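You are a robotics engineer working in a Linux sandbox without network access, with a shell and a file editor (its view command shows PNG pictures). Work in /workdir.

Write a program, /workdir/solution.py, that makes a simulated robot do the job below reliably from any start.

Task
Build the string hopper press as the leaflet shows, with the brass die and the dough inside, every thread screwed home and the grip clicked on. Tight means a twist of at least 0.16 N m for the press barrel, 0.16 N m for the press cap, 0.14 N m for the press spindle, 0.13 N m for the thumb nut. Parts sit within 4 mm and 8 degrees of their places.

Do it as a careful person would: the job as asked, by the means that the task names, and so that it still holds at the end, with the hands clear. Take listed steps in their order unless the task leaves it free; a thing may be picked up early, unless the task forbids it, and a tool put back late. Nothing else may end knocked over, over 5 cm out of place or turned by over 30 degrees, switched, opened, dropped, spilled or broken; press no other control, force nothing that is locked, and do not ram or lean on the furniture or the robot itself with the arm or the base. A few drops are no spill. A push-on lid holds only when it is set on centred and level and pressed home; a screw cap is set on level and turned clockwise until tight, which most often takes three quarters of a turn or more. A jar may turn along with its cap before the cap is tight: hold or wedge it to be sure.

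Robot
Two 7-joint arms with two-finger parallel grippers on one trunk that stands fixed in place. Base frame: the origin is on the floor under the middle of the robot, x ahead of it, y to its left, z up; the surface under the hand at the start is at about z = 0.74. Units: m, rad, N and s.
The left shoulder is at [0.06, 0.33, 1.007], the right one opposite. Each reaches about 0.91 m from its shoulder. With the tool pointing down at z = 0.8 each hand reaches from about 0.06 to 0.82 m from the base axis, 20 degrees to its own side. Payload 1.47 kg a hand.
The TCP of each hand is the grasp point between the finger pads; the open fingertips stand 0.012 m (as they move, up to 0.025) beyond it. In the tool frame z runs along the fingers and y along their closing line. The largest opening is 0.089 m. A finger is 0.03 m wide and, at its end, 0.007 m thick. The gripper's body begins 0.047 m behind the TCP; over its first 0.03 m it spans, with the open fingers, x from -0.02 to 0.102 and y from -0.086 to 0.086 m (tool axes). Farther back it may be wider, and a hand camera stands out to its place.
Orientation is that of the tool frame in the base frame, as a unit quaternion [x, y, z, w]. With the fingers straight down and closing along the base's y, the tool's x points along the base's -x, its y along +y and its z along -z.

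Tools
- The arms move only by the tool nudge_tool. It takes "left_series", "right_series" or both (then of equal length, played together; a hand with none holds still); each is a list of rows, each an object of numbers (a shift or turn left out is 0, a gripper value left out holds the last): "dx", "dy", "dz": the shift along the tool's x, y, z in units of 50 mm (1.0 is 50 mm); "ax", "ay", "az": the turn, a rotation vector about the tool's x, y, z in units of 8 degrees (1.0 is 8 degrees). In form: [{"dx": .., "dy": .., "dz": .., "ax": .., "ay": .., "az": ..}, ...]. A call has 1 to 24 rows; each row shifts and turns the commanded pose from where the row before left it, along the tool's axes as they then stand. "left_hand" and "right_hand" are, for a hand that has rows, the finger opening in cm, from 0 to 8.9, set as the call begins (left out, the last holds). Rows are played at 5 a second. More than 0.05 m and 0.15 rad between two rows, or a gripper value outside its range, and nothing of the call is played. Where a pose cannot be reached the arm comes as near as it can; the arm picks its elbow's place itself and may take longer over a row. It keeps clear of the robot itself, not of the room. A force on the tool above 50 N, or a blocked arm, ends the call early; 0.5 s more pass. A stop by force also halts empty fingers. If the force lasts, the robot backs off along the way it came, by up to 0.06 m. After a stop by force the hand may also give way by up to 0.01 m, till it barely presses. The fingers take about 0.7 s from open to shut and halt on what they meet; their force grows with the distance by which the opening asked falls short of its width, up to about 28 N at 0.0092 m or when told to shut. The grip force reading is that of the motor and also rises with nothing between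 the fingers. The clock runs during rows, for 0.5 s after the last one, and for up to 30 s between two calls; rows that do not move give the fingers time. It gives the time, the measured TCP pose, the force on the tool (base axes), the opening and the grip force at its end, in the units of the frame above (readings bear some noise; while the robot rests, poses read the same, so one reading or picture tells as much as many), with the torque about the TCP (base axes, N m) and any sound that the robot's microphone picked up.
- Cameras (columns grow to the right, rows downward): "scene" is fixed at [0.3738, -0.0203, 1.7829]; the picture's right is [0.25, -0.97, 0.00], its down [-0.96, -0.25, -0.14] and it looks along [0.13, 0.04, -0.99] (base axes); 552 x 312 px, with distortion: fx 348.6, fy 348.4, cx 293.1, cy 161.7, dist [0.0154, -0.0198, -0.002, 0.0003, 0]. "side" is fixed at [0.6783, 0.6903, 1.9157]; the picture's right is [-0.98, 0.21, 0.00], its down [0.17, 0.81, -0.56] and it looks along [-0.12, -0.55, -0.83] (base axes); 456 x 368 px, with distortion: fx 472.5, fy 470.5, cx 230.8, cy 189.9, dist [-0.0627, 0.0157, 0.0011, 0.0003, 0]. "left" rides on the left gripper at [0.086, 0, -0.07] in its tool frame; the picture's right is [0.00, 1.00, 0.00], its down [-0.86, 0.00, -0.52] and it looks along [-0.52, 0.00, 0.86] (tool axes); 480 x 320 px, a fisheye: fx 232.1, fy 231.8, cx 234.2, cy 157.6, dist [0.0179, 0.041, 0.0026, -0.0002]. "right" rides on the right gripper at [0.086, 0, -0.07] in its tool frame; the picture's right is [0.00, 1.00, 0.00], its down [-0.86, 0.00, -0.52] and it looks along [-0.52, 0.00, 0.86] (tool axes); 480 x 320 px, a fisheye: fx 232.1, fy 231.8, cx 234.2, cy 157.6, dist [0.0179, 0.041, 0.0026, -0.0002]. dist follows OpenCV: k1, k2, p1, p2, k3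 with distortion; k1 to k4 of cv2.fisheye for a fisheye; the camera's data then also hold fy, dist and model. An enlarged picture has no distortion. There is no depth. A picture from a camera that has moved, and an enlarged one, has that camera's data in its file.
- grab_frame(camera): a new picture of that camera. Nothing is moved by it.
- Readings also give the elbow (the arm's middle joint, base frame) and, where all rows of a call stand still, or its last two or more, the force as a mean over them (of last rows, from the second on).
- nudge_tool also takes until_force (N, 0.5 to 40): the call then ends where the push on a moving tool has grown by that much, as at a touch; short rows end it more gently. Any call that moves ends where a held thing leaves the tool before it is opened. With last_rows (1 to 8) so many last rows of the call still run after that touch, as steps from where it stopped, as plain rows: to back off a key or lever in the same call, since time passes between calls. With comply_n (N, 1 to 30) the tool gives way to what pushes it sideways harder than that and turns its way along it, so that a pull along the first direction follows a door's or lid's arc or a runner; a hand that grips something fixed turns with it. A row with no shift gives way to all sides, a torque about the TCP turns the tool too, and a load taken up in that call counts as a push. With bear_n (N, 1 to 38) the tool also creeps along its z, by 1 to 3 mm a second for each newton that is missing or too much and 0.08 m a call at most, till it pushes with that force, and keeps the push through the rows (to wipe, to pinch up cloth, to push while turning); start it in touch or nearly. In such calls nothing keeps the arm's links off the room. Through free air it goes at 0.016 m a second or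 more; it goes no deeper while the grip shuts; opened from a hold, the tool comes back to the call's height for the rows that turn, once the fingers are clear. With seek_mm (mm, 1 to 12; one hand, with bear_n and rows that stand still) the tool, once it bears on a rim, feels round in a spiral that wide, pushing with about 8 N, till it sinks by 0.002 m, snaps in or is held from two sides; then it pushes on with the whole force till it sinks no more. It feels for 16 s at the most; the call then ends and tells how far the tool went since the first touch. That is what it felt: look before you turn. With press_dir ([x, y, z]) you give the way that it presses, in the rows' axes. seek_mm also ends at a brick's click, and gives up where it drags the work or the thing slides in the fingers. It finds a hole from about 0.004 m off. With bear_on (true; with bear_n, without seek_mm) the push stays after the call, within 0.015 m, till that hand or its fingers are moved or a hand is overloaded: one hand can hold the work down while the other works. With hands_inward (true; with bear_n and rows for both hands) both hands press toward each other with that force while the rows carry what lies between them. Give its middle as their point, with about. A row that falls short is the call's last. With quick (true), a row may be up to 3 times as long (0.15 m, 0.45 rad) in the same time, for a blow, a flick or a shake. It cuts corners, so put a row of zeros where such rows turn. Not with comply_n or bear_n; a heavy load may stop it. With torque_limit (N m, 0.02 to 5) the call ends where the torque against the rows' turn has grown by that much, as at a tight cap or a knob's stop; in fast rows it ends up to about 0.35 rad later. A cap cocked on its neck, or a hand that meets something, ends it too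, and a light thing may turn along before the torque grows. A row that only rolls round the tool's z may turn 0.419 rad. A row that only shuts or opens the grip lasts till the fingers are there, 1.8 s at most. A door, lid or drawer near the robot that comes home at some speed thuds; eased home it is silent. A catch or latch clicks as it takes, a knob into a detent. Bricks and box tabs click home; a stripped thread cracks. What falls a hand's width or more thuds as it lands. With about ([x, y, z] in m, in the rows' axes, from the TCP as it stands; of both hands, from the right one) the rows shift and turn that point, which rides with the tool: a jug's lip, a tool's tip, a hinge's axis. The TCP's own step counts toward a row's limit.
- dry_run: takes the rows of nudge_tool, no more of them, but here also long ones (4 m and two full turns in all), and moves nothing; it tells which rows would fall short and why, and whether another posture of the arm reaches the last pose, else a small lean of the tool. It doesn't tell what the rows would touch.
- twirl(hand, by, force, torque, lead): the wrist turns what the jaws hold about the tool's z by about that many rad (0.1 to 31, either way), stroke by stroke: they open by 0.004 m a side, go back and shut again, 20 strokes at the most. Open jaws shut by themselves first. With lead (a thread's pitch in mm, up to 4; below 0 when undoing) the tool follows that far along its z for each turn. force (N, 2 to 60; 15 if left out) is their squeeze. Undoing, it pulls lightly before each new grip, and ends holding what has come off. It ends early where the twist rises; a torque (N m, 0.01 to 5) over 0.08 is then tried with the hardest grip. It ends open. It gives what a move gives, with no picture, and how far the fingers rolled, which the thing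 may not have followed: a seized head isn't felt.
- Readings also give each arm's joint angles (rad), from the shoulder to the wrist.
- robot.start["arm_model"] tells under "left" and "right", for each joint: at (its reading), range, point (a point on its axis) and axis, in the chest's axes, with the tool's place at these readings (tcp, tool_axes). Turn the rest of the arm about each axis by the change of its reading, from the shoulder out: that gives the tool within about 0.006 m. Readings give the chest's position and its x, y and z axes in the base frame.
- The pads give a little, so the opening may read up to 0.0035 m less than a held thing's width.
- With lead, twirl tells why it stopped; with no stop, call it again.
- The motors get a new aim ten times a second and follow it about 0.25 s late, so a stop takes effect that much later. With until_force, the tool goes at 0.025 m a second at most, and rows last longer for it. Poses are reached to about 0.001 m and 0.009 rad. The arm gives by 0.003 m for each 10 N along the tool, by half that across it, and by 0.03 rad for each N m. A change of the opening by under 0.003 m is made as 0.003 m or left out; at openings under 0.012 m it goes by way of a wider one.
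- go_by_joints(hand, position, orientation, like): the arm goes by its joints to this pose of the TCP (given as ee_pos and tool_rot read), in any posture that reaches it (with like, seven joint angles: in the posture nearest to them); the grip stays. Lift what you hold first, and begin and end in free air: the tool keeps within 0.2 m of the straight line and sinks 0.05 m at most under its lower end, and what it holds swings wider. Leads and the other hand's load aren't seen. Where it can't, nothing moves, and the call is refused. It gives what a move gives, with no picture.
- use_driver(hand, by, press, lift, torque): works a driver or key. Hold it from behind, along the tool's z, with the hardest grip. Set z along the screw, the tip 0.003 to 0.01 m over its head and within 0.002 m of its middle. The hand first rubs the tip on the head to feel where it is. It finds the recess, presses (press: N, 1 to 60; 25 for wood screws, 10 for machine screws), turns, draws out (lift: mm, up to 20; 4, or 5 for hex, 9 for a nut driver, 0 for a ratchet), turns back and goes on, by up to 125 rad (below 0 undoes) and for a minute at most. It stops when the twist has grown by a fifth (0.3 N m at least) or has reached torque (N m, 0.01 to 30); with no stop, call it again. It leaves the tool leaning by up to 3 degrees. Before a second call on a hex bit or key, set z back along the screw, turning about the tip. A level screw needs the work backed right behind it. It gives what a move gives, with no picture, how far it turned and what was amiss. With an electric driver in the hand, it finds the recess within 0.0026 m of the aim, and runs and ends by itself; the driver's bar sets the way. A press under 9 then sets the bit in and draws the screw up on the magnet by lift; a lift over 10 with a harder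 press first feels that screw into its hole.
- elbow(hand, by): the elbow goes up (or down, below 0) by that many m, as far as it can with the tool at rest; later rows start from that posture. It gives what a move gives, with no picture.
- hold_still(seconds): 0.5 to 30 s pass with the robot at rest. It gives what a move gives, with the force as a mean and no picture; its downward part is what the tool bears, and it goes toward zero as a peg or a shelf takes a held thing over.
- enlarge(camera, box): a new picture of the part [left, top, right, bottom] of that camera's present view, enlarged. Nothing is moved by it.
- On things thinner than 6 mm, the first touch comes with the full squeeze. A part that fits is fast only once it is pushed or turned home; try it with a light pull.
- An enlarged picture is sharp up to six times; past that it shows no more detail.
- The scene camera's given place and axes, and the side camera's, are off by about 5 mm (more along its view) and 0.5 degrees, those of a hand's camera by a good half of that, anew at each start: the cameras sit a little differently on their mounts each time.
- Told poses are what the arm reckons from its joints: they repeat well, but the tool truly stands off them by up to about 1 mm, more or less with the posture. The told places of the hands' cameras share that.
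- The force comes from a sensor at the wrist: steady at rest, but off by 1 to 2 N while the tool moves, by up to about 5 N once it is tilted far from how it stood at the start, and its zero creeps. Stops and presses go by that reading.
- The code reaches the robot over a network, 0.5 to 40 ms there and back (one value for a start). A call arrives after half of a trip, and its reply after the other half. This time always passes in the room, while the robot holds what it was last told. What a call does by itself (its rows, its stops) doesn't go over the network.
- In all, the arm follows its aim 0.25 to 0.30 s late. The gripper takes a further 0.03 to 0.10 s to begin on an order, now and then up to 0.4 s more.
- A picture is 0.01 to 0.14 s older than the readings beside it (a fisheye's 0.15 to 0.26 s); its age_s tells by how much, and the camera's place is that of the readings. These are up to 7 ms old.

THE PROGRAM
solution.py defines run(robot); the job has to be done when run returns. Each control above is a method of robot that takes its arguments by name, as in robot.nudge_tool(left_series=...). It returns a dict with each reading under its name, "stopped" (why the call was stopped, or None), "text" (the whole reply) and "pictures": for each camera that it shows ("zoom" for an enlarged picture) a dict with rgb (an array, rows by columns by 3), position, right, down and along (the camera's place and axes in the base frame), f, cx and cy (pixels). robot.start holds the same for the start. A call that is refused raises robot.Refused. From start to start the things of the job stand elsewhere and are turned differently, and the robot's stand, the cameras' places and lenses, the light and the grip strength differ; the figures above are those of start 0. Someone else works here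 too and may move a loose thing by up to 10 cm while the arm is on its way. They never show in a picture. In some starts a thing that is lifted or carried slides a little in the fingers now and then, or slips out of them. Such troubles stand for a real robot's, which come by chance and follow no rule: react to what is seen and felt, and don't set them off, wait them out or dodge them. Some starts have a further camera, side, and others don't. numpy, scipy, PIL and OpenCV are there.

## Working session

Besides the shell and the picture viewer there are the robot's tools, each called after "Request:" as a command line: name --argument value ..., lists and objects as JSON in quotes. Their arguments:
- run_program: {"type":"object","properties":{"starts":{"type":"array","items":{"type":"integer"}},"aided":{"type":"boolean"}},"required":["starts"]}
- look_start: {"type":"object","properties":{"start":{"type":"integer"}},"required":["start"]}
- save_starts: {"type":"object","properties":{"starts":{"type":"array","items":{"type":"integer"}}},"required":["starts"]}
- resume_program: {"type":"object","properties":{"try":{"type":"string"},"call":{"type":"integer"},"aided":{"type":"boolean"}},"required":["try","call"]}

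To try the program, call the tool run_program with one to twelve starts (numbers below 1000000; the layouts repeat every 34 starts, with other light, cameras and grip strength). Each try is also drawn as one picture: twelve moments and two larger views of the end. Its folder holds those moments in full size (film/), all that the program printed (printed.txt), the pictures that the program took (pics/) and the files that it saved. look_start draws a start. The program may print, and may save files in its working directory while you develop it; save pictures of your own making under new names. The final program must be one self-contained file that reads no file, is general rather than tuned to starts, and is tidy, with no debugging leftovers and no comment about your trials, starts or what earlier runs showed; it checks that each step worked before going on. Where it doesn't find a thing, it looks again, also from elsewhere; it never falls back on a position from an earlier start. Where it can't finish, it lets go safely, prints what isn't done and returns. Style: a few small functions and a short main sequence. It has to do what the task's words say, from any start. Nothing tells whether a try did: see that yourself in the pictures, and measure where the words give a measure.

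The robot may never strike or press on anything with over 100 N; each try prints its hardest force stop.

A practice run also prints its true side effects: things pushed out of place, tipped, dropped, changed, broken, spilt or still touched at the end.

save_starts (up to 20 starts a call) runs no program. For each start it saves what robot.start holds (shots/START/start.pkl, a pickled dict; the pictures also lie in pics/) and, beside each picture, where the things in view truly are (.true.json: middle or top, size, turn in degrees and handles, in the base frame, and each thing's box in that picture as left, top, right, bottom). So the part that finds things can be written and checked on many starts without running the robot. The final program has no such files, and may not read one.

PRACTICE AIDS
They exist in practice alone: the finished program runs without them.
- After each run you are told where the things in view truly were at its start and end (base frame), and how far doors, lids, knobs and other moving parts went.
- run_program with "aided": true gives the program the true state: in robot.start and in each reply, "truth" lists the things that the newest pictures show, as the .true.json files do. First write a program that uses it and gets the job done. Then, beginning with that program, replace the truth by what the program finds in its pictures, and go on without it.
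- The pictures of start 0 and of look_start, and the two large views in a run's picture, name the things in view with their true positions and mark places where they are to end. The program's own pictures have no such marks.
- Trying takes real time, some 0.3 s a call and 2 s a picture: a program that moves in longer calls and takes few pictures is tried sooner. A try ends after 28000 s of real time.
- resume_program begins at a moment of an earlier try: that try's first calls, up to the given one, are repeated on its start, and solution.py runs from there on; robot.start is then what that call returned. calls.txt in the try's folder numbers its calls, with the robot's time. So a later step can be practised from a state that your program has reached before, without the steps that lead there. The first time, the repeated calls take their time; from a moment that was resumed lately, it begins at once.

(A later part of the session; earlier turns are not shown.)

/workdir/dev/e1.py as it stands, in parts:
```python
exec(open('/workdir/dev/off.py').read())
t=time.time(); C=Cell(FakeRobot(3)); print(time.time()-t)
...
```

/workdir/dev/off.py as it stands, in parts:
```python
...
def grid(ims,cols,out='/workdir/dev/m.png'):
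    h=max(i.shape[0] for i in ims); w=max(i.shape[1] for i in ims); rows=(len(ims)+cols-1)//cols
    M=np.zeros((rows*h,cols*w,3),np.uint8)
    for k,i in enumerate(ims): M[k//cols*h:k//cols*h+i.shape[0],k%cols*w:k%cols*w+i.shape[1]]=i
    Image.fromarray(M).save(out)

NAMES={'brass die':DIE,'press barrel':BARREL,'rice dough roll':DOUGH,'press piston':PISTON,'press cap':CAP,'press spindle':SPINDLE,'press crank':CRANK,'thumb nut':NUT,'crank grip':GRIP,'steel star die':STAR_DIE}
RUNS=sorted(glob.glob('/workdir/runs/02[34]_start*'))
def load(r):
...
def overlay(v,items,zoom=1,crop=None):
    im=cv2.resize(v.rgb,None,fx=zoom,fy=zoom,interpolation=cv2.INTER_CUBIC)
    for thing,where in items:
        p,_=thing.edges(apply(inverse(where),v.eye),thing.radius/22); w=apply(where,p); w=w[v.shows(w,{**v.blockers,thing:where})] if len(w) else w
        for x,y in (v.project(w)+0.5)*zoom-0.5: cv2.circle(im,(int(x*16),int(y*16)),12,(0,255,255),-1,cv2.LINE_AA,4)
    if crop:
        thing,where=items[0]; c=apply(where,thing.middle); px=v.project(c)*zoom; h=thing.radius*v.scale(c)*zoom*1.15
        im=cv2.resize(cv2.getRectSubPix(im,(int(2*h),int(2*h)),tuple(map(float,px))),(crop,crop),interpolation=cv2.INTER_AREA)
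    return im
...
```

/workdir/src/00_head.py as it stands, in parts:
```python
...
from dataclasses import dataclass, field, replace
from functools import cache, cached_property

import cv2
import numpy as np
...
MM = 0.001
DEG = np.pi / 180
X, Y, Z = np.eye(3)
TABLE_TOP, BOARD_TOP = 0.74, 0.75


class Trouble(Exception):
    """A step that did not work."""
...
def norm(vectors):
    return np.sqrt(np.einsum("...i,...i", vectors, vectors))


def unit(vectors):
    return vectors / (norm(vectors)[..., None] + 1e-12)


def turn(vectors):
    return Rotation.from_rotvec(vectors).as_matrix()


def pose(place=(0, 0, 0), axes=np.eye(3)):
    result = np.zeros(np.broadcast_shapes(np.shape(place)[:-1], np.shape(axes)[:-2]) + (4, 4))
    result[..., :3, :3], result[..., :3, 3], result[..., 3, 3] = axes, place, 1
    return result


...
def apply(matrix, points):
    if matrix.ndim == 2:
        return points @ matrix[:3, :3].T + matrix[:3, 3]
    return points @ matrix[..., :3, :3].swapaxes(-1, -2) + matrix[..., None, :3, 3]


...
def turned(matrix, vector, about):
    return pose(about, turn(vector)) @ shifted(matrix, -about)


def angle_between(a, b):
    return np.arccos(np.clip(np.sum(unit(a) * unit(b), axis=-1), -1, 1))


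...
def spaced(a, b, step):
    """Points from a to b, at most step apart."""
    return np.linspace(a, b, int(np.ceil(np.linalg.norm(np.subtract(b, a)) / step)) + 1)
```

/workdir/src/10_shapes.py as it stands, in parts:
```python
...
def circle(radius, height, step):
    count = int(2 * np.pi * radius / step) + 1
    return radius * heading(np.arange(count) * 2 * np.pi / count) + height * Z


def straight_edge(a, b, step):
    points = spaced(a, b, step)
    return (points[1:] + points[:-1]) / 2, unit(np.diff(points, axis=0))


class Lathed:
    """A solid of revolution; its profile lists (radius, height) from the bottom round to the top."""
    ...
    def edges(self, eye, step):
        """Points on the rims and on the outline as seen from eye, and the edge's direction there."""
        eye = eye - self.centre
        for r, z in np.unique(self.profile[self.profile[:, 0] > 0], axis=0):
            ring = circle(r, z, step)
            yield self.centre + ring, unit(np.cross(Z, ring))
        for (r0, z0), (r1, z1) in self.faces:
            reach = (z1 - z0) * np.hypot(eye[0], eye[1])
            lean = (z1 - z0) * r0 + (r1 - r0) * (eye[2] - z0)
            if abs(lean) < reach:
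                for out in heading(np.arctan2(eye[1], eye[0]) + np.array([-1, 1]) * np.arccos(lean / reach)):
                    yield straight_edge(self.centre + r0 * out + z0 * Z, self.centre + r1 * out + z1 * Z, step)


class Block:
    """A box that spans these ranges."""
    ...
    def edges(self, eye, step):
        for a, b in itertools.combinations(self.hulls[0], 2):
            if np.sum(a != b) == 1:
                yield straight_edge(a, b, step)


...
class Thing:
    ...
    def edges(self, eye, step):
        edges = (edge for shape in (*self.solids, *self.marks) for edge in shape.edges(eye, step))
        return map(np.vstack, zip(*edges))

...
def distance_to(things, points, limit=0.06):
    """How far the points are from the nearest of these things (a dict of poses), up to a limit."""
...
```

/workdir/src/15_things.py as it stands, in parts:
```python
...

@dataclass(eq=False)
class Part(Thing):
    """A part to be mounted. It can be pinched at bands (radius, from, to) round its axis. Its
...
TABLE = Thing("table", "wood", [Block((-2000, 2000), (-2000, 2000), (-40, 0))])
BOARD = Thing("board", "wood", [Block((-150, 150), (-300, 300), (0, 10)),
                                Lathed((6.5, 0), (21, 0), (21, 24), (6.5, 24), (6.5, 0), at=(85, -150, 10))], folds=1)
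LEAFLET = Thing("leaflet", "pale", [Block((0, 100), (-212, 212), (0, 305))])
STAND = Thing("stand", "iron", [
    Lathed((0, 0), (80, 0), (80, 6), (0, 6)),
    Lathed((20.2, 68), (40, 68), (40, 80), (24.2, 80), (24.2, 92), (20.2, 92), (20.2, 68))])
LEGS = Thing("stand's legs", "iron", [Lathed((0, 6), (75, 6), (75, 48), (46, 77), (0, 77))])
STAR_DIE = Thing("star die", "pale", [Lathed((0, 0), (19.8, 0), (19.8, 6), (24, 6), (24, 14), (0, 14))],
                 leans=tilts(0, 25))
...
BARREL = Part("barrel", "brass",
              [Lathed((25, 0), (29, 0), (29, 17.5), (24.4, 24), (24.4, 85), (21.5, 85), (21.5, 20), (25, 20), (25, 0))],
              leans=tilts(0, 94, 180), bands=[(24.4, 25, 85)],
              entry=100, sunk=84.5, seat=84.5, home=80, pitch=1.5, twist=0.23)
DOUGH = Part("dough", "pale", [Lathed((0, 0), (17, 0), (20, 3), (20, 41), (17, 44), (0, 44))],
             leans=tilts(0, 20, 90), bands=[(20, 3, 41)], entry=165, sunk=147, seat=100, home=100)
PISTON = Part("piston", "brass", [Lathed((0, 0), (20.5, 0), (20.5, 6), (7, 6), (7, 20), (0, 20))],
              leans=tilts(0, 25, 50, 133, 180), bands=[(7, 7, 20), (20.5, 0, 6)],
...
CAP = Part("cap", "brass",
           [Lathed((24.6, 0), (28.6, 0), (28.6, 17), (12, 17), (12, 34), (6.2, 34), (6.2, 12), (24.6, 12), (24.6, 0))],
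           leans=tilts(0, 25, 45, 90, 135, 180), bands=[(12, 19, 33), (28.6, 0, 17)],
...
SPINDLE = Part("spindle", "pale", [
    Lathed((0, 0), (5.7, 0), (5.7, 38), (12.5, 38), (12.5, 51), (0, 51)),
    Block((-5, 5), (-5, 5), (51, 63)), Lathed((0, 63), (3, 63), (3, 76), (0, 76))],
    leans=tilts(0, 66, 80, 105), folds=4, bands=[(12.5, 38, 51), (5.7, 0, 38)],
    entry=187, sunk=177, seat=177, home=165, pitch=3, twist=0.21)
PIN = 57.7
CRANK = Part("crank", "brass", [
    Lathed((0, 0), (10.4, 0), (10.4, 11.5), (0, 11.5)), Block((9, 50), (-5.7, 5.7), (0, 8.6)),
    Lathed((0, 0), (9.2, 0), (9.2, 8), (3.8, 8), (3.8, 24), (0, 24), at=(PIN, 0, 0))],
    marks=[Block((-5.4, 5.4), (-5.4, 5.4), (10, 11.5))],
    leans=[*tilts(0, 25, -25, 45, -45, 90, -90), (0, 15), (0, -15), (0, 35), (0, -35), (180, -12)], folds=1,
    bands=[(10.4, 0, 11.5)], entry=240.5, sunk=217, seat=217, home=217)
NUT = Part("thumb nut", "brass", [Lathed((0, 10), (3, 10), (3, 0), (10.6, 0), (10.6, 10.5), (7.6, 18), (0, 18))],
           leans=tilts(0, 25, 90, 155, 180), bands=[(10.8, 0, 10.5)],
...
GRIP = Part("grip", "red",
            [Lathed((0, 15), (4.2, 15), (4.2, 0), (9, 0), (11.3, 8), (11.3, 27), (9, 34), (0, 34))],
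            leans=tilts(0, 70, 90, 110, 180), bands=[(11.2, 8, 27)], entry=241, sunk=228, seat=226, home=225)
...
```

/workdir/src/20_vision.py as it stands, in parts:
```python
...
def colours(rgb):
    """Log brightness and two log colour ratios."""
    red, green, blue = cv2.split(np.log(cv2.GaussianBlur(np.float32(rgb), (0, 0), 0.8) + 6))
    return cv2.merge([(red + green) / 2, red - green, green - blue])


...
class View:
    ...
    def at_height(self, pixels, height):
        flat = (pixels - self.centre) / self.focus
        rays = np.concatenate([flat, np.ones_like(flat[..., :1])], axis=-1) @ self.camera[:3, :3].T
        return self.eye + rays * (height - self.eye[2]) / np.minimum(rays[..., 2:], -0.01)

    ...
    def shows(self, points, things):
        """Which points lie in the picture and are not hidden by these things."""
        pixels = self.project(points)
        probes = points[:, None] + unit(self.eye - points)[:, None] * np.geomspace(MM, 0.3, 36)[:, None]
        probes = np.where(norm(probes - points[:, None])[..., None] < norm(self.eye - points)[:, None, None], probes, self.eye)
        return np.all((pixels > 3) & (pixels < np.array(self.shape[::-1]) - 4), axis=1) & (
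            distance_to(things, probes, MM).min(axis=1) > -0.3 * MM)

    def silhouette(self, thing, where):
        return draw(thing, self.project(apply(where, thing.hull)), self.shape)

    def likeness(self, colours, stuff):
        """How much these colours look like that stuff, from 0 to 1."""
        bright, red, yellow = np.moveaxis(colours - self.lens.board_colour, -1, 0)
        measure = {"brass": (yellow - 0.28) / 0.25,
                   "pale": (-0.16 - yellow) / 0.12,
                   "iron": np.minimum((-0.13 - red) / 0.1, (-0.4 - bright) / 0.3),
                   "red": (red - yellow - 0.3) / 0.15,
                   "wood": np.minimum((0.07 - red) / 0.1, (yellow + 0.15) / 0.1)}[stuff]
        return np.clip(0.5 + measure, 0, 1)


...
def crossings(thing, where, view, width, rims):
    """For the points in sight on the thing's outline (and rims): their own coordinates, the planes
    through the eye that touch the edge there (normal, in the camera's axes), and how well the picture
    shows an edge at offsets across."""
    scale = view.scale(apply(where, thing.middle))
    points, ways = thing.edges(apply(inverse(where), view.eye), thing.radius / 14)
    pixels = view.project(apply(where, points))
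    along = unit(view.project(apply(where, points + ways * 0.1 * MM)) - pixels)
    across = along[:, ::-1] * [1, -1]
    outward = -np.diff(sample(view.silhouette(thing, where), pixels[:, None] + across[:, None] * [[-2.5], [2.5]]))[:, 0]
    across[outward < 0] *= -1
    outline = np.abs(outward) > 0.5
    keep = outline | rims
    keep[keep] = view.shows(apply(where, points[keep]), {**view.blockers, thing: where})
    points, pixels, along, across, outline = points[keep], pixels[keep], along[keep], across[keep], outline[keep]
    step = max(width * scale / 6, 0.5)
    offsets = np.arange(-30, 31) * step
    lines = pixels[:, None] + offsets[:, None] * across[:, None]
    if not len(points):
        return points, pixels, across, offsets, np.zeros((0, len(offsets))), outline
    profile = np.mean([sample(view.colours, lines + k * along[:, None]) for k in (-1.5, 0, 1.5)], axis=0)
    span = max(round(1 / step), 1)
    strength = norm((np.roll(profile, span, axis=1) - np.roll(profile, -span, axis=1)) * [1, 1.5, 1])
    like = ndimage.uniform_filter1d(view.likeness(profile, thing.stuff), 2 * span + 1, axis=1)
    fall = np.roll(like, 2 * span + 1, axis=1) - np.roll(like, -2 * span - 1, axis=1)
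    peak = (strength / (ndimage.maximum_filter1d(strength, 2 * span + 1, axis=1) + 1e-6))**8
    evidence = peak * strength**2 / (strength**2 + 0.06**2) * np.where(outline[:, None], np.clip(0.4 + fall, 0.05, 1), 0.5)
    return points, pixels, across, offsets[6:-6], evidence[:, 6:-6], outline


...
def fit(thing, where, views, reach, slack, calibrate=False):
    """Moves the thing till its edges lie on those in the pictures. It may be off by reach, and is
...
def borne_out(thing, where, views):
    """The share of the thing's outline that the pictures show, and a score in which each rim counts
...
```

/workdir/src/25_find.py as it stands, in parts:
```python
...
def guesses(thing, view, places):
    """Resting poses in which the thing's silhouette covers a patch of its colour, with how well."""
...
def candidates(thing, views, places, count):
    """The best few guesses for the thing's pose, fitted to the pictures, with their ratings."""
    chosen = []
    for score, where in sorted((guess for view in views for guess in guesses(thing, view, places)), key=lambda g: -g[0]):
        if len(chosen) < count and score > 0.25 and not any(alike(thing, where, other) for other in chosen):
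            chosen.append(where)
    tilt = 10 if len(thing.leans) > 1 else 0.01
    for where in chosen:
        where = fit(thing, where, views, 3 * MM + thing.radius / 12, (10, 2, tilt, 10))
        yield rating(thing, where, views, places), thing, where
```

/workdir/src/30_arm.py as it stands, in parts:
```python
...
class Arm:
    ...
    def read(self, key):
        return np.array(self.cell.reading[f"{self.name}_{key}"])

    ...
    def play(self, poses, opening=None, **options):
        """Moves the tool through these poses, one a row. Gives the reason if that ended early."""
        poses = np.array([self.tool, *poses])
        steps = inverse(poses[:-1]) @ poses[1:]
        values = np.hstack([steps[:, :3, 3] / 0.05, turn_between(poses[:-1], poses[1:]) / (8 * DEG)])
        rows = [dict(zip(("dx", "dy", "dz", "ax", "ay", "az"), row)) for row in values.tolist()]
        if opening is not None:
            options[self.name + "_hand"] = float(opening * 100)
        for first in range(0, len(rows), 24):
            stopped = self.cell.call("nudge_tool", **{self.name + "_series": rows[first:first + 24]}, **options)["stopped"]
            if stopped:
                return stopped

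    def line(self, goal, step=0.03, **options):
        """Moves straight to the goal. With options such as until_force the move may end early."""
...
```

View /workdir/dev/m.png

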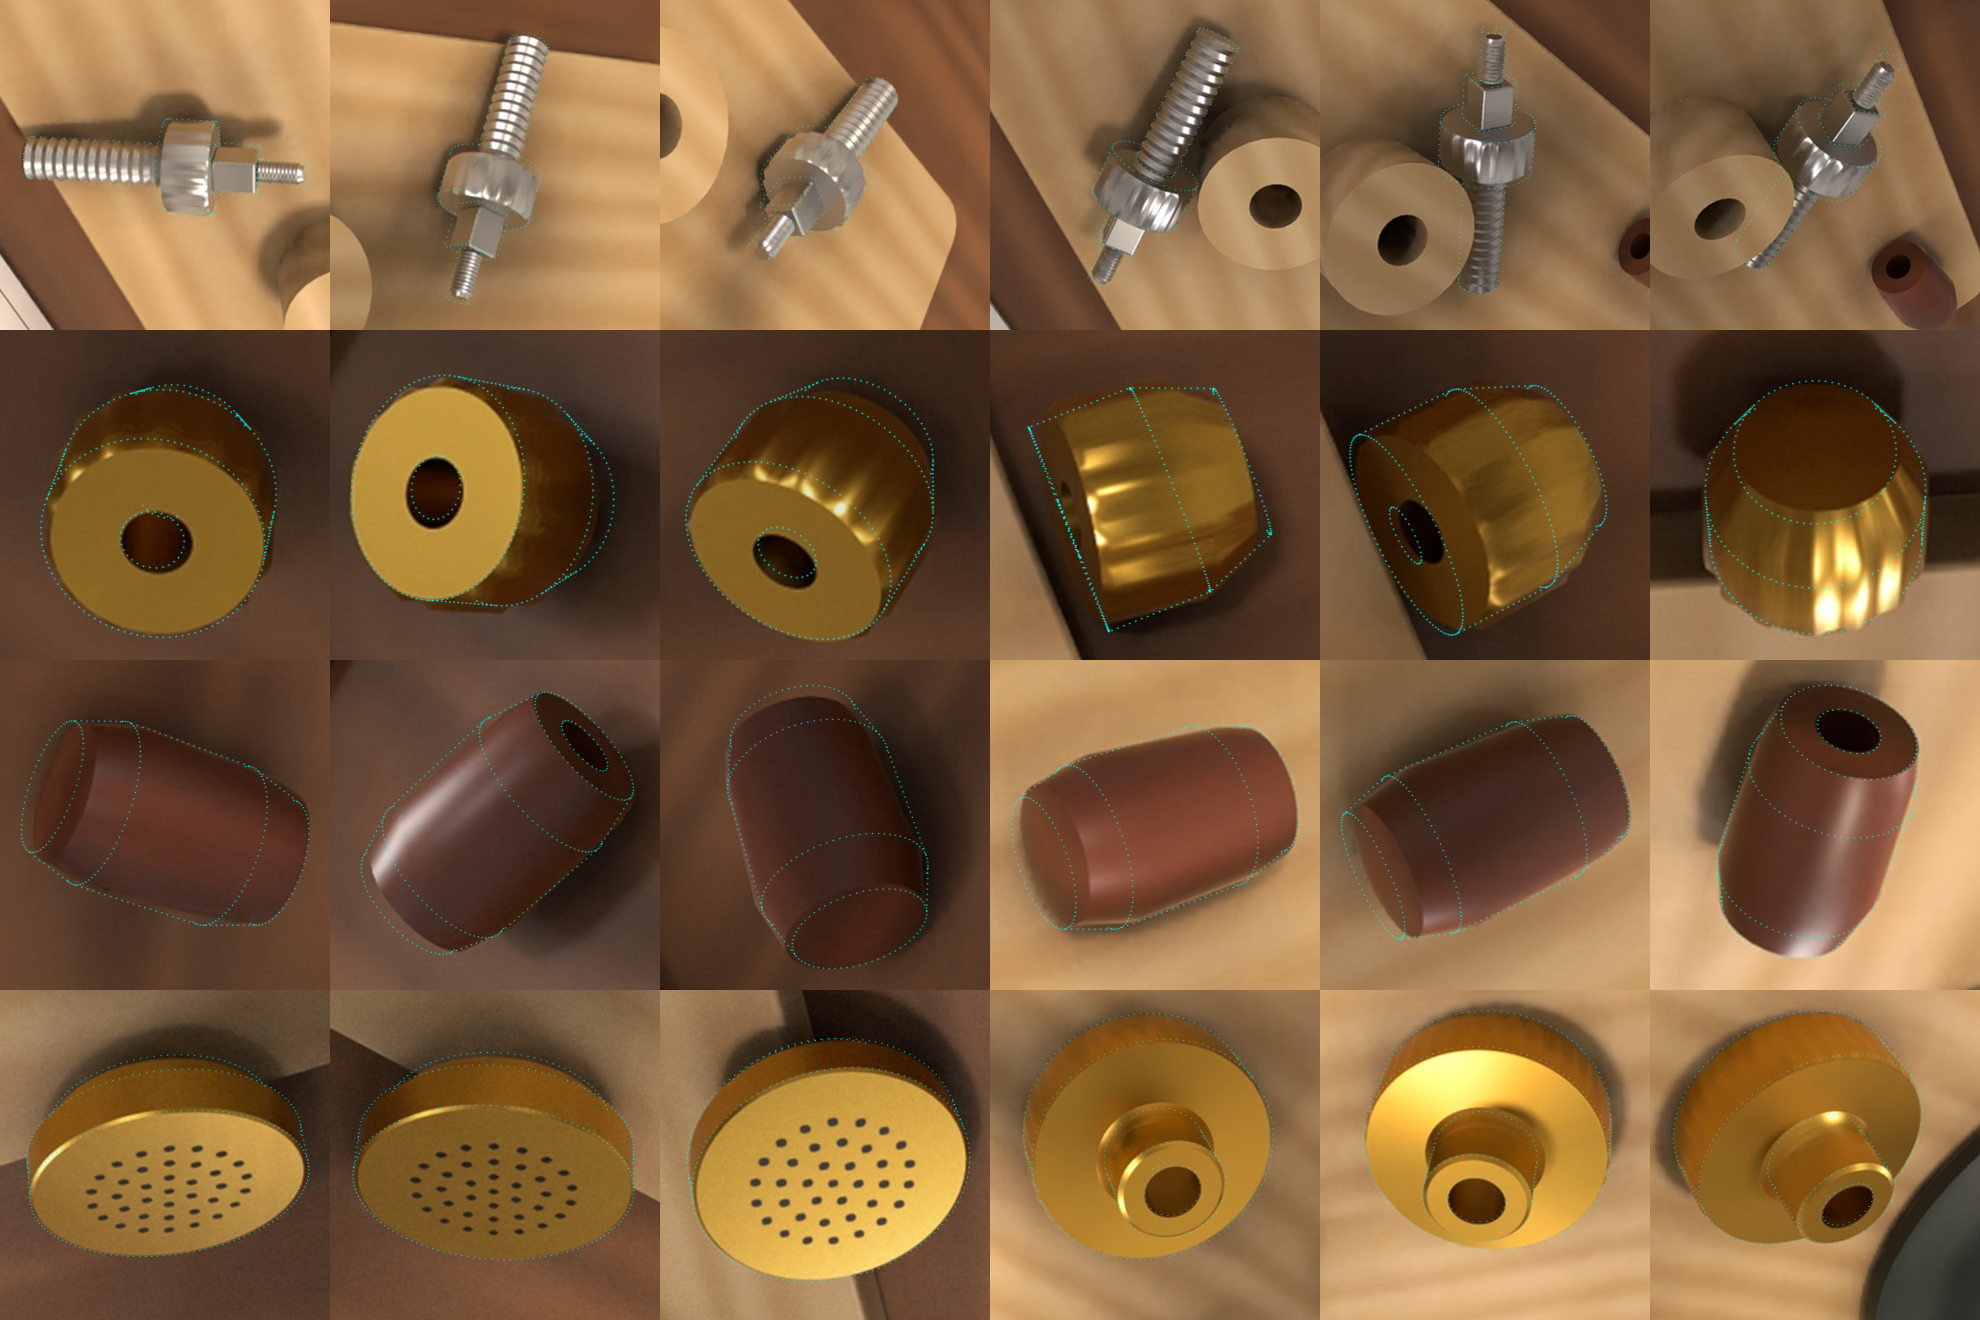

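```bash
cd /workdir; cat > dev/t3.py <<'E'
import sys; sys.path.insert(0,'/workdir/dev')
from off import *
ALL=pickle.load(open('dev/fits.pkl','rb')); rng=np.random.default_rng(0); P={}
for r in RUNS:
    V,T,S,lenses=load(r)
    for n,part in NAMES.items():
        if (r[-2:],part.name) not in ALL: continue
        w,C=ALL[r[-2:],part.name]
        for a in C: lenses[a].correction=C[a]
        if norm(apply(w,part.middle)-T[n]['centre'])>0.005: continue
        for v in V:
            if v.tag!=part.name: continue
            m=v.silhouette(part,w); c=v.colours-v.lens.board_colour
            i=c[cv2.erode(m,np.ones((7,7)))>0]; o=c[(cv2.dilate(m,np.ones((41,41)))-cv2.dilate(m,np.ones((9,9))))>0]
            P.setdefault(part.name if part.stuff!='brass' else 'brass',[]).append(i[rng.integers(len(i),size=60 if part.stuff=='brass' else 300)]); P.setdefault('ring',[]).append(o[rng.integers(len(o),size=150)])
col={'ring':(110,110,110),'brass':(255,220,0),'dough':(255,255,255),'spindle':(0,200,255),'grip':(255,40,40)}
ims=[]
for (a,b,sa,sb) in ((2,1,500,500),(2,0,500,200),(1,0,500,200)):
    im=np.zeros((640,640,3),np.uint8)
    for k in np.arange(-3,3,0.2):
        cv2.line(im,(int(250+k*sa),0),(int(250+k*sa),640),(0,90,0) if abs(k)<.01 else (0,35,0)); cv2.line(im,(0,int(250+(b==1)*150-k*sb)),(640,int(250+(b==1)*150-k*sb)),(0,90,0) if abs(k)<.01 else (0,35,0))
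    for n in col:
        p=np.vstack(P[n]); x=(250+p[:,a]*sa).astype(int).clip(0,639); y=(250+(b==1)*150-p[:,b]*sb).astype(int).clip(0,639); im[y,x]=col[n]
    ims.append(im)
grid(ims,3)
E
python dev/t3.py
```

```text
(no output)
```

View /workdir/dev/m.png

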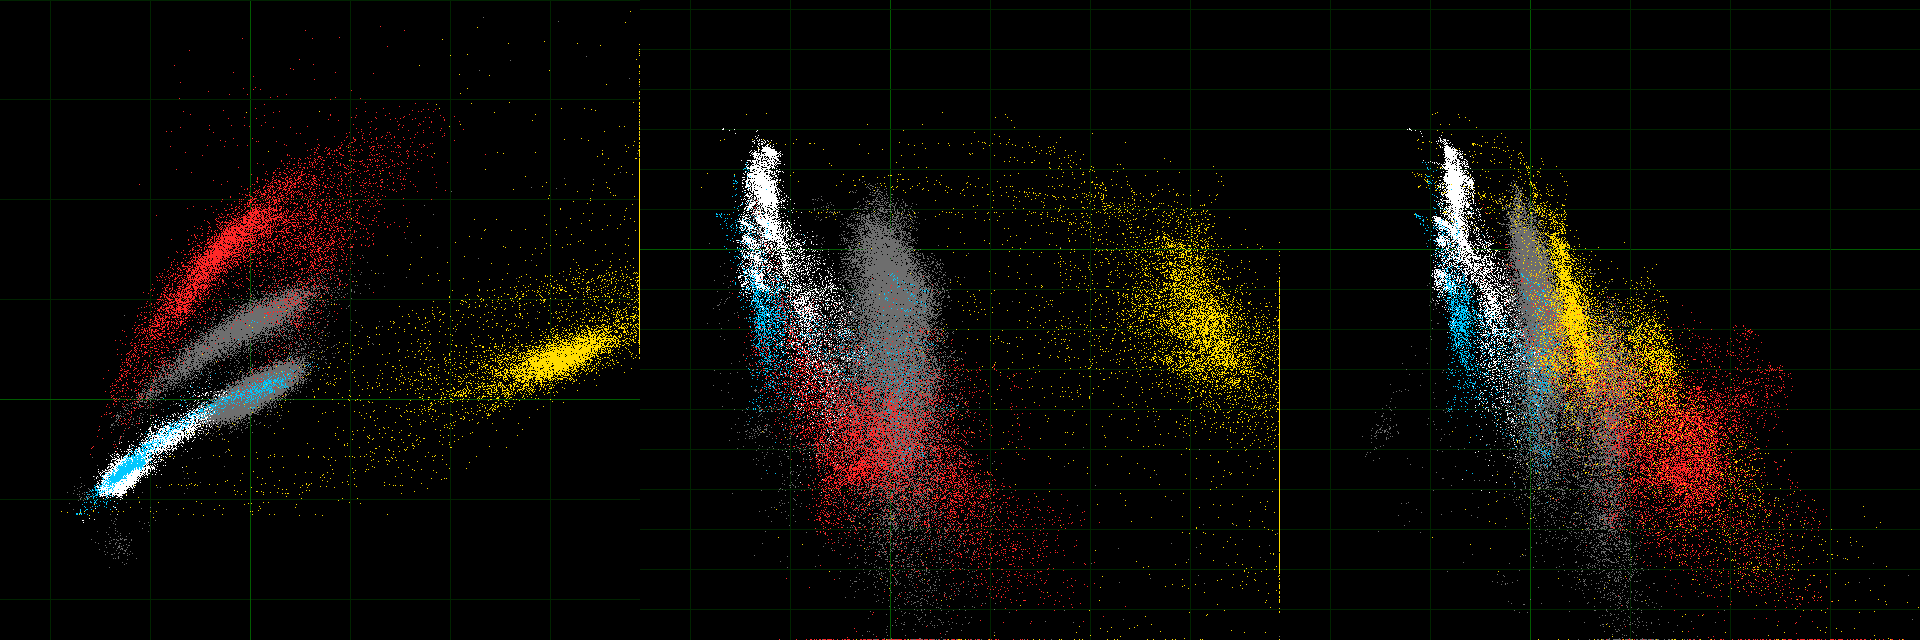

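```bash
cd /workdir; python - <<'E'
s=open('/workdir/src/20_vision.py').read()
a=s.index('        measure = {"brass"'); b=s.index('        return np.clip(0.5 + measure')
s=s[:a]+'''        rosy = red - 0.6 * yellow
        measure = {"brass": (yellow - 0.27) / 0.25,
                   "pale": np.minimum((-0.13 - yellow) / 0.12, (0.09 - rosy) / 0.06),
                   "iron": np.minimum((-0.13 - red) / 0.1, (-0.4 - bright) / 0.3),
                   "red": np.minimum((rosy - 0.22) / 0.1, (0.4 - yellow) / 0.1),
                   "wood": np.minimum((0.07 - rosy) / 0.08, (yellow + 0.15) / 0.1)}[stuff]
'''+s[b:]
s=s.replace("points, ways = thing.edges(","points, ways, sharp = thing.edges(")
s=s.replace("keep = outline | rims","keep = outline | (sharp & rims)")
open('/workdir/src/20_vision.py','w').write(s)
s=open('/workdir/src/10_shapes.py').read()
s=s.replace('''def straight_edge(a, b, step):
    points = spaced(a, b, step)
    return (points[1:] + points[:-1]) / 2, unit(np.diff(points, axis=0))''','''def straight_edge(a, b, step):
    points = spaced(a, b, step)
    return (points[1:] + points[:-1]) / 2, unit(np.diff(points, axis=0)), np.full(len(points) - 1, True)''')
s=s.replace('''        """Points on the rims and on the outline as seen from eye, and the edge's direction there."""
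        eye = eye - self.centre
        for r, z in np.unique(self.profile[self.profile[:, 0] > 0], axis=0):
            ring = circle(r, z, step)
            yield self.centre + ring, unit(np.cross(Z, ring))
''','''        """Points on the rims and on the outline as seen from eye, the edge's direction there, and
        whether it is sharp."""
        eye = eye - self.centre
        for (before, (r, z)), (_, after) in zip(self.faces, self.faces[1:] + self.faces[:1]):
            if r > 0:
                ring, bend = circle(r, z, step), angle_between((r, z) - before, after - (r, z))
                yield self.centre + ring, unit(np.cross(Z, ring)), np.full(len(ring), bend > 0.6)
''')
s=s.replace("return map(np.vstack, zip(*edges))","return map(np.concatenate, zip(*edges))")
open('/workdir/src/10_shapes.py','w').write(s)
s=open('/workdir/dev/off.py').read()
s=s.replace("p,_=thing.edges","p,*_=thing.edges")
open('/workdir/dev/off.py','w').write(s)
E
cat > dev/shape.py <<'E'
import sys; sys.path.insert(0,'/workdir/dev')
from off import *
L=Lathed
M={
'DIE':(lambda a,b,c,d:[L((0,0),(a,0),(a,b),(c,b),(c,d),(0,d))],[19.6,6,23.8,13.8]),
'BARREL':(lambda a,b,c,d,e,f,g:[L((a,0),(b,0),(b,c),(d,e),(d,f),(g,f),(g,20),(a,20),(a,0))],[25,28.8,17.5,24.2,24,85,21.5]),
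'DOUGH':(lambda a,b,c,d:[L((0,0),(a,0),(b,c),(b,d-c),(a,d),(0,d))],[17,20,3,44]),
'PISTON':(lambda a,b,c,d:[L((0,0),(a,0),(a,b),(c,b),(c,d),(0,d))],[20.5,6,7,20]),
'CAP':(lambda a,b,c,d,e,f,g:[L((24.6,0),(a,0),(a,b),(f,b),(c,g),(c,d),(e,d),(e,12),(24.6,12),(24.6,0))],[28.4,17,11.7,33.7,6.2,14.5,20]),
'SPINDLE':(lambda a,b,c,d,e,f,g,h:[L((0,0),(a,0),(a,b),(c,b),(c,d),(0,d)),Block((-e,e),(-e,e),(d,f)),L((0,f),(g,f),(g,h),(0,h))],[5.5,38,12.2,50.5,4.8,62.5,2.8,75]),
'CRANK':(lambda a,b,c,d,e,f,g,h,p:[L((0,0),(a,0),(a,b),(0,b)),Block((9,50),(-c,c),(0,d)),L((0,0),(e,0),(e,f),(g,f),(g,h),(0,h),at=(p,0,0))],[10.4,11.5,5.7,8.6,9.2,8,3.8,24,57.7]),
'NUT':(lambda a,b,c,d,e,f,g:[L((0,10),(a,10),(a,0),(b,0),(c,g),(c,d),(e,f),(0,f))],[3.5,10,10.7,10,7.6,17.6,1.2]),
'GRIP':(lambda a,b,c,d,e,f,g,h:[L((0,15),(a,15),(a,0),(b,0),(c,d),(h,e),(f,g),(0,g))],[4.2,8.8,10.9,9,27,8.6,33.7,11.2]),
'STAND':(lambda a,b,c,d,e,f,g:[L((0,0),(a,0),(a,b),(0,b)),L((c,d),(e,d),(e,f),(g,f),(g,92),(c,92),(c,d))],[80,6,20.2,68,40,80,24.2]),
}
ALL=pickle.load(open('dev/fits.pkl','rb'))
for key in sys.argv[1:]:
    part=globals()[key]; make,p=M[key]; p=np.array(p,float); D=[]
    for r in RUNS:
        V,T,S,lenses=load(r); w,C=ALL[r[-2:],part.name if key!='STAND' else 'cap']
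        for a in C: lenses[a].correction=C[a]
        if key=='STAND':
            D+=[[pose(S),[v for v in V if v.tag=='calib' and v.arm==a],0] for a in C]; continue
        t=T[[n for n in NAMES if NAMES[n] is part][0]]
        if norm(apply(w,part.middle)-t['centre'])>0.005: continue
        if abs(angle_between(w[:3,2],Z)/DEG-t['tilt'])>15: continue
        flat=t['tilt'] in (0,180)
        if flat: w=turned(w,np.cross(w[:3,2],Z*np.sign(w[2,2])),apply(w,part.middle))
        D.append([w,[v for v in V if v.tag==part.name],0 if flat else 10])
    def build(p): return replace(part,solids=make(*p))
    def score(th):
        tot=[]
        for w,vs,_ in D:
            for v in vs:
                *_,off,ev,o=crossings(th,w,v,0,True); tot+=list(np.log(0.3+(ev*np.exp(-0.5*(off/0.9)**2)).sum(1)/np.where(o,1,0.6)))
        return np.mean(tot)
    for it,step in enumerate((.4,.4,.3,.2,.2,.1,.1)):
        th=build(p)
        for d in D: d[0]=fit(th,d[0],d[1],1.2*MM,(5,2,max(d[2],0.01),10),key=='STAND')
        best=score(th)
        for k in range(len(p)):
            for s in (-1,1):
                q=p.copy(); q[k]+=s*step; sc=score(build(q))
                if sc>best: best,p=sc,q; break
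    np.set_printoptions(precision=1)
    th=build(p); gaps=[(apply(w,th.hull)[:,2].min()*1000+5)%10-5 for w,_,t in D if t==0]
    print(key,len(D),p,round(best,3),'gap',np.round(np.mean(gaps),2) if gaps else '',np.round(np.mean([borne_out(th,w,vs) for w,vs,_ in D],0),2),flush=True)
E
export OMP_NUM_THREADS=1 OPENBLAS_NUM_THREADS=1; (python dev/shape.py DIE BARREL DOUGH PISTON CAP & python dev/shape.py SPINDLE CRANK NUT GRIP STAND; wait)
```

```text
SPINDLE 3 [ 5.8 38.9 11.9 50.9  4.3 61.9  2.2 74. ] -0.007 gap  [0.5 0.6]
DIE 11 [18.4  6.3 23.7 13.8] 0.581 gap -0.56 [0.8 1. ]
CRANK 11 [10.4 11.9  5.3  7.9  9.4  7.9  3.8 22.9 57.8] 0.382 gap -0.21 [0.8 1.1]
BARREL 11 [24.6 28.4 18.8 24.4 24.9 85.  21.2] 0.413 gap -0.65 [0.8 1. ]
NUT 10 [ 3.2 10.  10.7 11.1  7.6 17.   1.8] 0.244 gap -0.28 [0.7 0.7]
DOUGH 11 [17.  19.8  3.  44.1] 0.326 gap -0.11 [0.8 0.9]
PISTON 11 [20.5  5.3  6.8 19.2] 0.392 gap 0.3 [0.8 1.1]
GRIP 11 [ 4.1  8.8 10.5  7.4 25.3  8.6 33.5 10.7] -0.057 gap  [0.5 0.5]
CAP 11 [28.  17.  11.9 33.4  5.1 13.3 19.8] 0.421 gap -0.78 [0.8 1.2]
STAND 22 [80.1  6.3 20.3 66.9 39.9 80.1 24.3] 0.402 gap -0.5 [0.8 2.1]
```

```bash
cd /workdir; python - <<'E'
s=open('/workdir/src/15_things.py').read()
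def rep(a,b):
    global s
    assert a in s,a
    s=s.replace(a,b)
rep("Lathed((20.2, 68), (40, 68), (40, 80), (24.2, 80), (24.2, 92), (20.2, 92), (20.2, 68))","Lathed((20.3, 67), (40, 67), (40, 80), (24.3, 80), (24.3, 92), (20.3, 92), (20.3, 67))")
rep("Lathed((0, 0), (19.8, 0), (19.8, 6), (24, 6), (24, 14), (0, 14))","Lathed((0, 0), (19, 0), (19, 6.3), (23.7, 6.3), (23.7, 14), (0, 14))")
rep("Lathed((25, 0), (29, 0), (29, 17.5), (24.4, 24), (24.4, 85), (21.5, 85), (21.5, 20), (25, 20), (25, 0))","Lathed((24.6, 0), (28.4, 0), (28.4, 18.8), (24.4, 24.9), (24.4, 85), (21.2, 85), (21.2, 20),\n                      (24.6, 20), (24.6, 0))")
rep("Lathed((0, 0), (17, 0), (20, 3), (20, 41), (17, 44), (0, 44))","Lathed((0, 0), (17, 0), (19.8, 3), (19.8, 41), (17, 44), (0, 44))")
rep("Lathed((0, 0), (20.5, 0), (20.5, 6), (7, 6), (7, 20), (0, 20))","Lathed((0, 0), (20.5, 0), (20.5, 5.7), (6.8, 5.7), (6.8, 19.6), (0, 19.6))")
rep("Lathed((24.6, 0), (28.6, 0), (28.6, 17), (12, 17), (12, 34), (6.2, 34), (6.2, 12), (24.6, 12), (24.6, 0))","Lathed((24.6, 0), (28, 0), (28, 17), (13.3, 17), (11.9, 19.8), (11.9, 33.6), (5.3, 33.6), (5.3, 12),\n                   (24.6, 12), (24.6, 0))")
rep('''Lathed((0, 0), (5.7, 0), (5.7, 38), (12.5, 38), (12.5, 51), (0, 51)),
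    Block((-5, 5), (-5, 5), (51, 63)), Lathed((0, 63), (3, 63), (3, 76), (0, 76))''','''Lathed((0, 0), (5.8, 0), (5.8, 39), (12, 39), (12, 51), (0, 51)),
    Block((-4.6, 4.6), (-4.6, 4.6), (51, 62)), Lathed((0, 62), (2.6, 62), (2.6, 74.5), (0, 74.5))''')
rep('''Lathed((0, 0), (10.4, 0), (10.4, 11.5), (0, 11.5)), Block((9, 50), (-5.7, 5.7), (0, 8.6)),
    Lathed((0, 0), (9.2, 0), (9.2, 8), (3.8, 8), (3.8, 24), (0, 24),''','''Lathed((0, 0), (10.4, 0), (10.4, 12), (0, 12)), Block((9, 50), (-5.3, 5.3), (0, 8)),
    Lathed((0, 0), (9.4, 0), (9.4, 8), (3.8, 8), (3.8, 23.2), (0, 23.2),''')
rep("PIN = 57.7","PIN = 58")
rep("marks=[Block((-5.4, 5.4), (-5.4, 5.4), (10, 11.5))]","marks=[Block((-5.2, 5.2), (-5.2, 5.2), (11, 12))]")
rep("Lathed((0, 10), (3, 10), (3, 0), (10.6, 0), (10.6, 10.5), (7.6, 18), (0, 18))","Lathed((0, 10), (3.2, 10), (3.2, 0), (10, 0), (10.7, 1.8), (10.7, 11), (7.6, 17.2), (0, 17.2))")
rep("Lathed((0, 15), (4.2, 15), (4.2, 0), (9, 0), (11.3, 8), (11.3, 27), (9, 34), (0, 34))","Lathed((0, 15), (4.1, 15), (4.1, 0), (8.8, 0), (10.7, 7.4), (10.8, 25.5), (8.6, 33.6), (0, 33.6))")
open('/workdir/src/15_things.py','w').write(s)
s=open('/workdir/src/20_vision.py').read()
rep('''        probes = points[:, None] + unit(self.eye - points)[:, None] * np.geomspace(MM, 0.3, 36)[:, None]
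        probes = np.where(norm(probes - points[:, None])[..., None] < norm(self.eye - points)[:, None, None], probes, self.eye)
''','''        far = norm(self.eye - points)[:, None]
        shares = np.hstack([np.geomspace(MM, 0.15, 30) / far, 1 - np.linspace(0.08, 0.14, 8) / far]).clip(0.01, 1)
        probes = points[:, None] + (self.eye - points)[:, None] * shares[..., None]
''')
open('/workdir/src/20_vision.py','w').write(s)
E
cat >> src/25_find.py <<'E'


def recognise(things, views, places, count=4):
    """The poses of those things that the pictures bear out; no two of them get the same place."""
    found = {}
    rated = [candidate for thing in things for candidate in candidates(thing, views, places, count)]
    for score, thing, where in sorted(rated, key=lambda candidate: -candidate[0]):
        if score > 0.5 and thing not in found and distance_to(found, apply(where, thing.skin)).min() > -3 * MM:
            found[thing] = where
    return found


def ground(view):
    """Points at the board's height that the hand does not hide, and their colours."""
    pixels = np.argwhere(sum(view.silhouette(*blocker) for blocker in view.blockers.items())[::3, ::3] == 0) * 3
    return view.at_height(pixels[:, ::-1], BOARD_TOP), view.colours[tuple(pixels.T)]


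def chart(views, stuff):
    """A map of the table in cells of 1 cm: how much each looks like that stuff (0.5: not seen)."""
    sums = np.zeros((2, 130, 160))
    for view in views:
        points, shades = ground(view)
        for total, weights in zip(sums, (view.likeness(shades, stuff), None)):
            total += np.histogram2d(*points.T[:2], total.shape, [[-0.005, 1.295], [-0.805, 0.795]], weights=weights)[0]
    return (sums[0] + 0.05) / (sums[1] + 0.1)


def find_furniture(views):
    """The stand, the board under it and the leaflet behind; the board's colour is learnt on the way."""
    places = {TABLE: pose(TABLE_TOP * Z)}
    for view in views:
        view.lens.board_colour = np.median(ground(view)[1], axis=0)
    score, _, stand = max(candidates(STAND, views, places, 3), key=lambda candidate: candidate[0], default=(0, 0, 0))
    if score < 0.5:
        raise Trouble("the stand is not in sight")
    for lens in {view.lens for view in views}:
        points, shades = map(np.vstack, zip(*(ground(view) for view in views if view.lens is lens)))
        offsets = np.abs(points - stand[:3, 3])
        lens.board_colour = np.median(shades[(norm(offsets) > 0.09) & (offsets < [0.09, 0.25, 1]).all(axis=1)], axis=0)
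    wood = ndimage.uniform_filter(chart(views, "wood"), (31, 61))
    middle = np.array(np.unravel_index(wood.argmax(), wood.shape)) / 100 - [0, 0.8]
    board = fit(BOARD, pose([*middle, TABLE_TOP]), views, 0.03, (30, 0.01, 0.01, 10))
    paper = np.argwhere(ndimage.binary_opening(chart(views, "pale") > 0.6, np.ones((5, 5)))) / 100 - [0, 0.8]
    paper = paper[(paper[:, 0] > middle[0] + 0.15) & (np.abs(paper[:, 1] - middle[1]) < 0.35)]
    if not len(paper):
        raise Trouble("the leaflet is not in sight")
    foot = paper[paper[:, 0] < paper[:, 0].min() + 0.05]
    leaflet = pose([foot[:, 0].min(), (foot[:, 1].min() + foot[:, 1].max()) / 2, TABLE_TOP], turn(Y * 31 * DEG))
    return {**places, BOARD: board, STAND: stand, LEGS: stand, LEAFLET: fit(LEAFLET, leaflet, views, 0.03, (30, 0.01, 0.01, 3))}
E
sed -i 's/^@dataclass\nclass Lens/XX/' src/20_vision.py; python - <<'E'
s=open('/workdir/src/20_vision.py').read()
s=s.replace("@dataclass\nclass Lens","@dataclass(eq=False)\nclass Lens")
open('/workdir/src/20_vision.py','w').write(s)
E
cat > dev/t4.py <<'E'
import sys; sys.path.insert(0,'/workdir/dev')
from off import *
np.set_printoptions(precision=1); ims=[]; PL={}
for r in RUNS:
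    V,T,S,lenses=load(r); t=time.time()
    P=find_furniture(V[:3]); b=T['beech board']; PL[r[-2:]]=P
    yaw=lambda w:np.arctan2(w[1,0],w[0,0])/DEG
    print(r[-2:],'stand',(P[STAND][:3,3]-S)*1000,'board',(P[BOARD][:2,3]-b['centre'][:2])*1000,round(yaw(P[BOARD])-b['yaw']-90,1),'leaf',(P[LEAFLET][:2,3]-b['centre'][:2])*1000,round(yaw(P[LEAFLET]),1),f'{time.time()-t:.1f}s')
    if len(ims)<8: ims+=[overlay(v,[(k,P[k]) for k in (BOARD,STAND,LEAFLET)]) for v in V[1:3]]
grid(ims,4)
E
python dev/t4.py
```

```text
41 stand [-1.2  0.9 -2.3] board [-0.9  0. ] 0.1 leaf [176.2 -22.9] 1.6 0.4s
35 stand [ 2.7 -2.9 -0.7] board [ 2.  -3.6] 0.7 leaf [179.4  -4.2] -0.0 0.4sTraceback (most recent call last):
  File "/workdir/dev/t4.py", line 6, in <module>
    P=find_furniture(V[:3]); b=T['beech board']; PL[r[-2:]]=P
  File "/workdir/src/25_find.py", line 94, in find_furniture
    raise Trouble("the stand is not in sight")
off.Trouble: the stand is not in sight
```

```bash
cd /workdir; cat > dev/t5.py <<'E'
import sys; sys.path.insert(0,'/workdir/dev')
from off import *
V,T,S,lenses=load(RUNS[2]); places={TABLE: pose(TABLE_TOP * Z)}
for v in V[:3]: print([(round(s,2),w[:3,3]) for s,w in guesses(STAND,v,places)])
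print([(s,w[:3,3]) for s,_,w in candidates(STAND,V[:3],places,3)],S)
E
python dev/t5.py
```

```text
[(0.46, array([ 0.6253, -0.0026,  0.75  ]))]
[(0.74, array([ 0.6274, -0.0139,  0.75  ])), (0.13, array([ 0.9498, -0.209 ,  0.75  ])), (0.14, array([ 0.8295, -0.0994,  0.75  ])), (0.35, array([ 0.5998, -0.5332,  0.75  ]))]
[(0.09, array([0.9382, 0.0916, 0.75  ])), (0.88, array([ 0.6285, -0.011 ,  0.75  ]))]
[(np.float64(1.028998775774039), array([ 0.6269, -0.0137,  0.7531])), (np.float64(-0.26631934822457937), array([ 0.5978, -0.5393,  0.7495]))] [ 0.625 -0.012  0.75 ]
```

```bash
cd /workdir; python - <<'E'
s=open('/workdir/src/25_find.py').read()
def rep(a,b):
    global s
    assert a in s,a
    s=s.replace(a,b)
rep('''    score, _, stand = max(candidates(STAND, views, places, 3), key=lambda candidate: candidate[0], default=(0, 0, 0))
    if score < 0.5:
        raise Trouble("the stand is not in sight")
''','''    score, stand = max((guess for view in views for guess in guesses(STAND, view, places)), key=first, default=(0, 0))
    if score < 0.5:
        raise Trouble("the stand is not in sight")
    stand = fit(STAND, stand, views, 0.015, (30, 0.01, 0.01, 0.01))
''')
rep("key=lambda g: -g[0])","key=first)[::-1]")
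rep("sorted(rated, key=lambda candidate: -candidate[0])","sorted(rated, key=first)[::-1]")
open('/workdir/src/25_find.py','w').write(s)
s=open('/workdir/src/00_head.py').read()
rep("from functools import cache, cached_property\n","from functools import cache, cached_property\nfrom operator import itemgetter\n")
rep("TABLE_TOP, BOARD_TOP = 0.74, 0.75\n","TABLE_TOP, BOARD_TOP = 0.74, 0.75\nfirst = itemgetter(0)\n")
open('/workdir/src/00_head.py','w').write(s)
s=open('/workdir/src/30_arm.py').read()
rep("for first in range(0, len(rows), 24):","for start in range(0, len(rows), 24):")
rep("rows[first:first + 24]","rows[start:start + 24]")
open('/workdir/src/30_arm.py','w').write(s)
E
python dev/t4.py
```

```text
41 stand [-1.2  1.  -0. ] board [-0.9  0. ] 0.1 leaf [176.2 -22.9] 1.6 0.2s
35 stand [ 2.7 -2.9 -0. ] board [ 2.  -3.6] 0.7 leaf [179.4  -4.1] -0.0 0.3s
39 stand [ 1.3 -0.1  0. ] board [1.7 0.3] -0.2 leaf [177.2  -3.3] -0.3 0.3s
42 stand [ 0.8 -3.6 -0. ] board [ 2.2 -3. ] -0.3 leaf [173.3  -2.3] 1.5 0.3s
44 stand [ 3.1 -1.  -0. ] board [ 3.3 -0.4] -0.0 leaf [181.2 -44.2] -0.8 0.2s
50 stand [ 1.   3.7 -0. ] board [1.  3.5] 0.2 leaf [175.2   6.3] -0.0 0.3s
51 stand [-2.1  2.3 -0. ] board [-2.6 -1.9] 0.0 leaf [173.2   3.5] -0.0 0.2s
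55 stand [-0.9  2.4 -0. ] board [0.4 2. ] 0.2 leaf [185.3  10.9] 0.1 0.3s
56 stand [ 1.  3. -0.] board [0.6 3.3] -0.3 leaf [180.7  -9.1] 0.1 0.3s
64 stand [ 1.4  4.9 -0. ] board [1.6 5.6] -0.2 leaf [176.4  13. ] -0.4 0.3s
65 stand [-1.7  0.8  0. ] board [-2.2  0.8] 0.4 leaf [178.5  15.8] -0.9 0.3s
```

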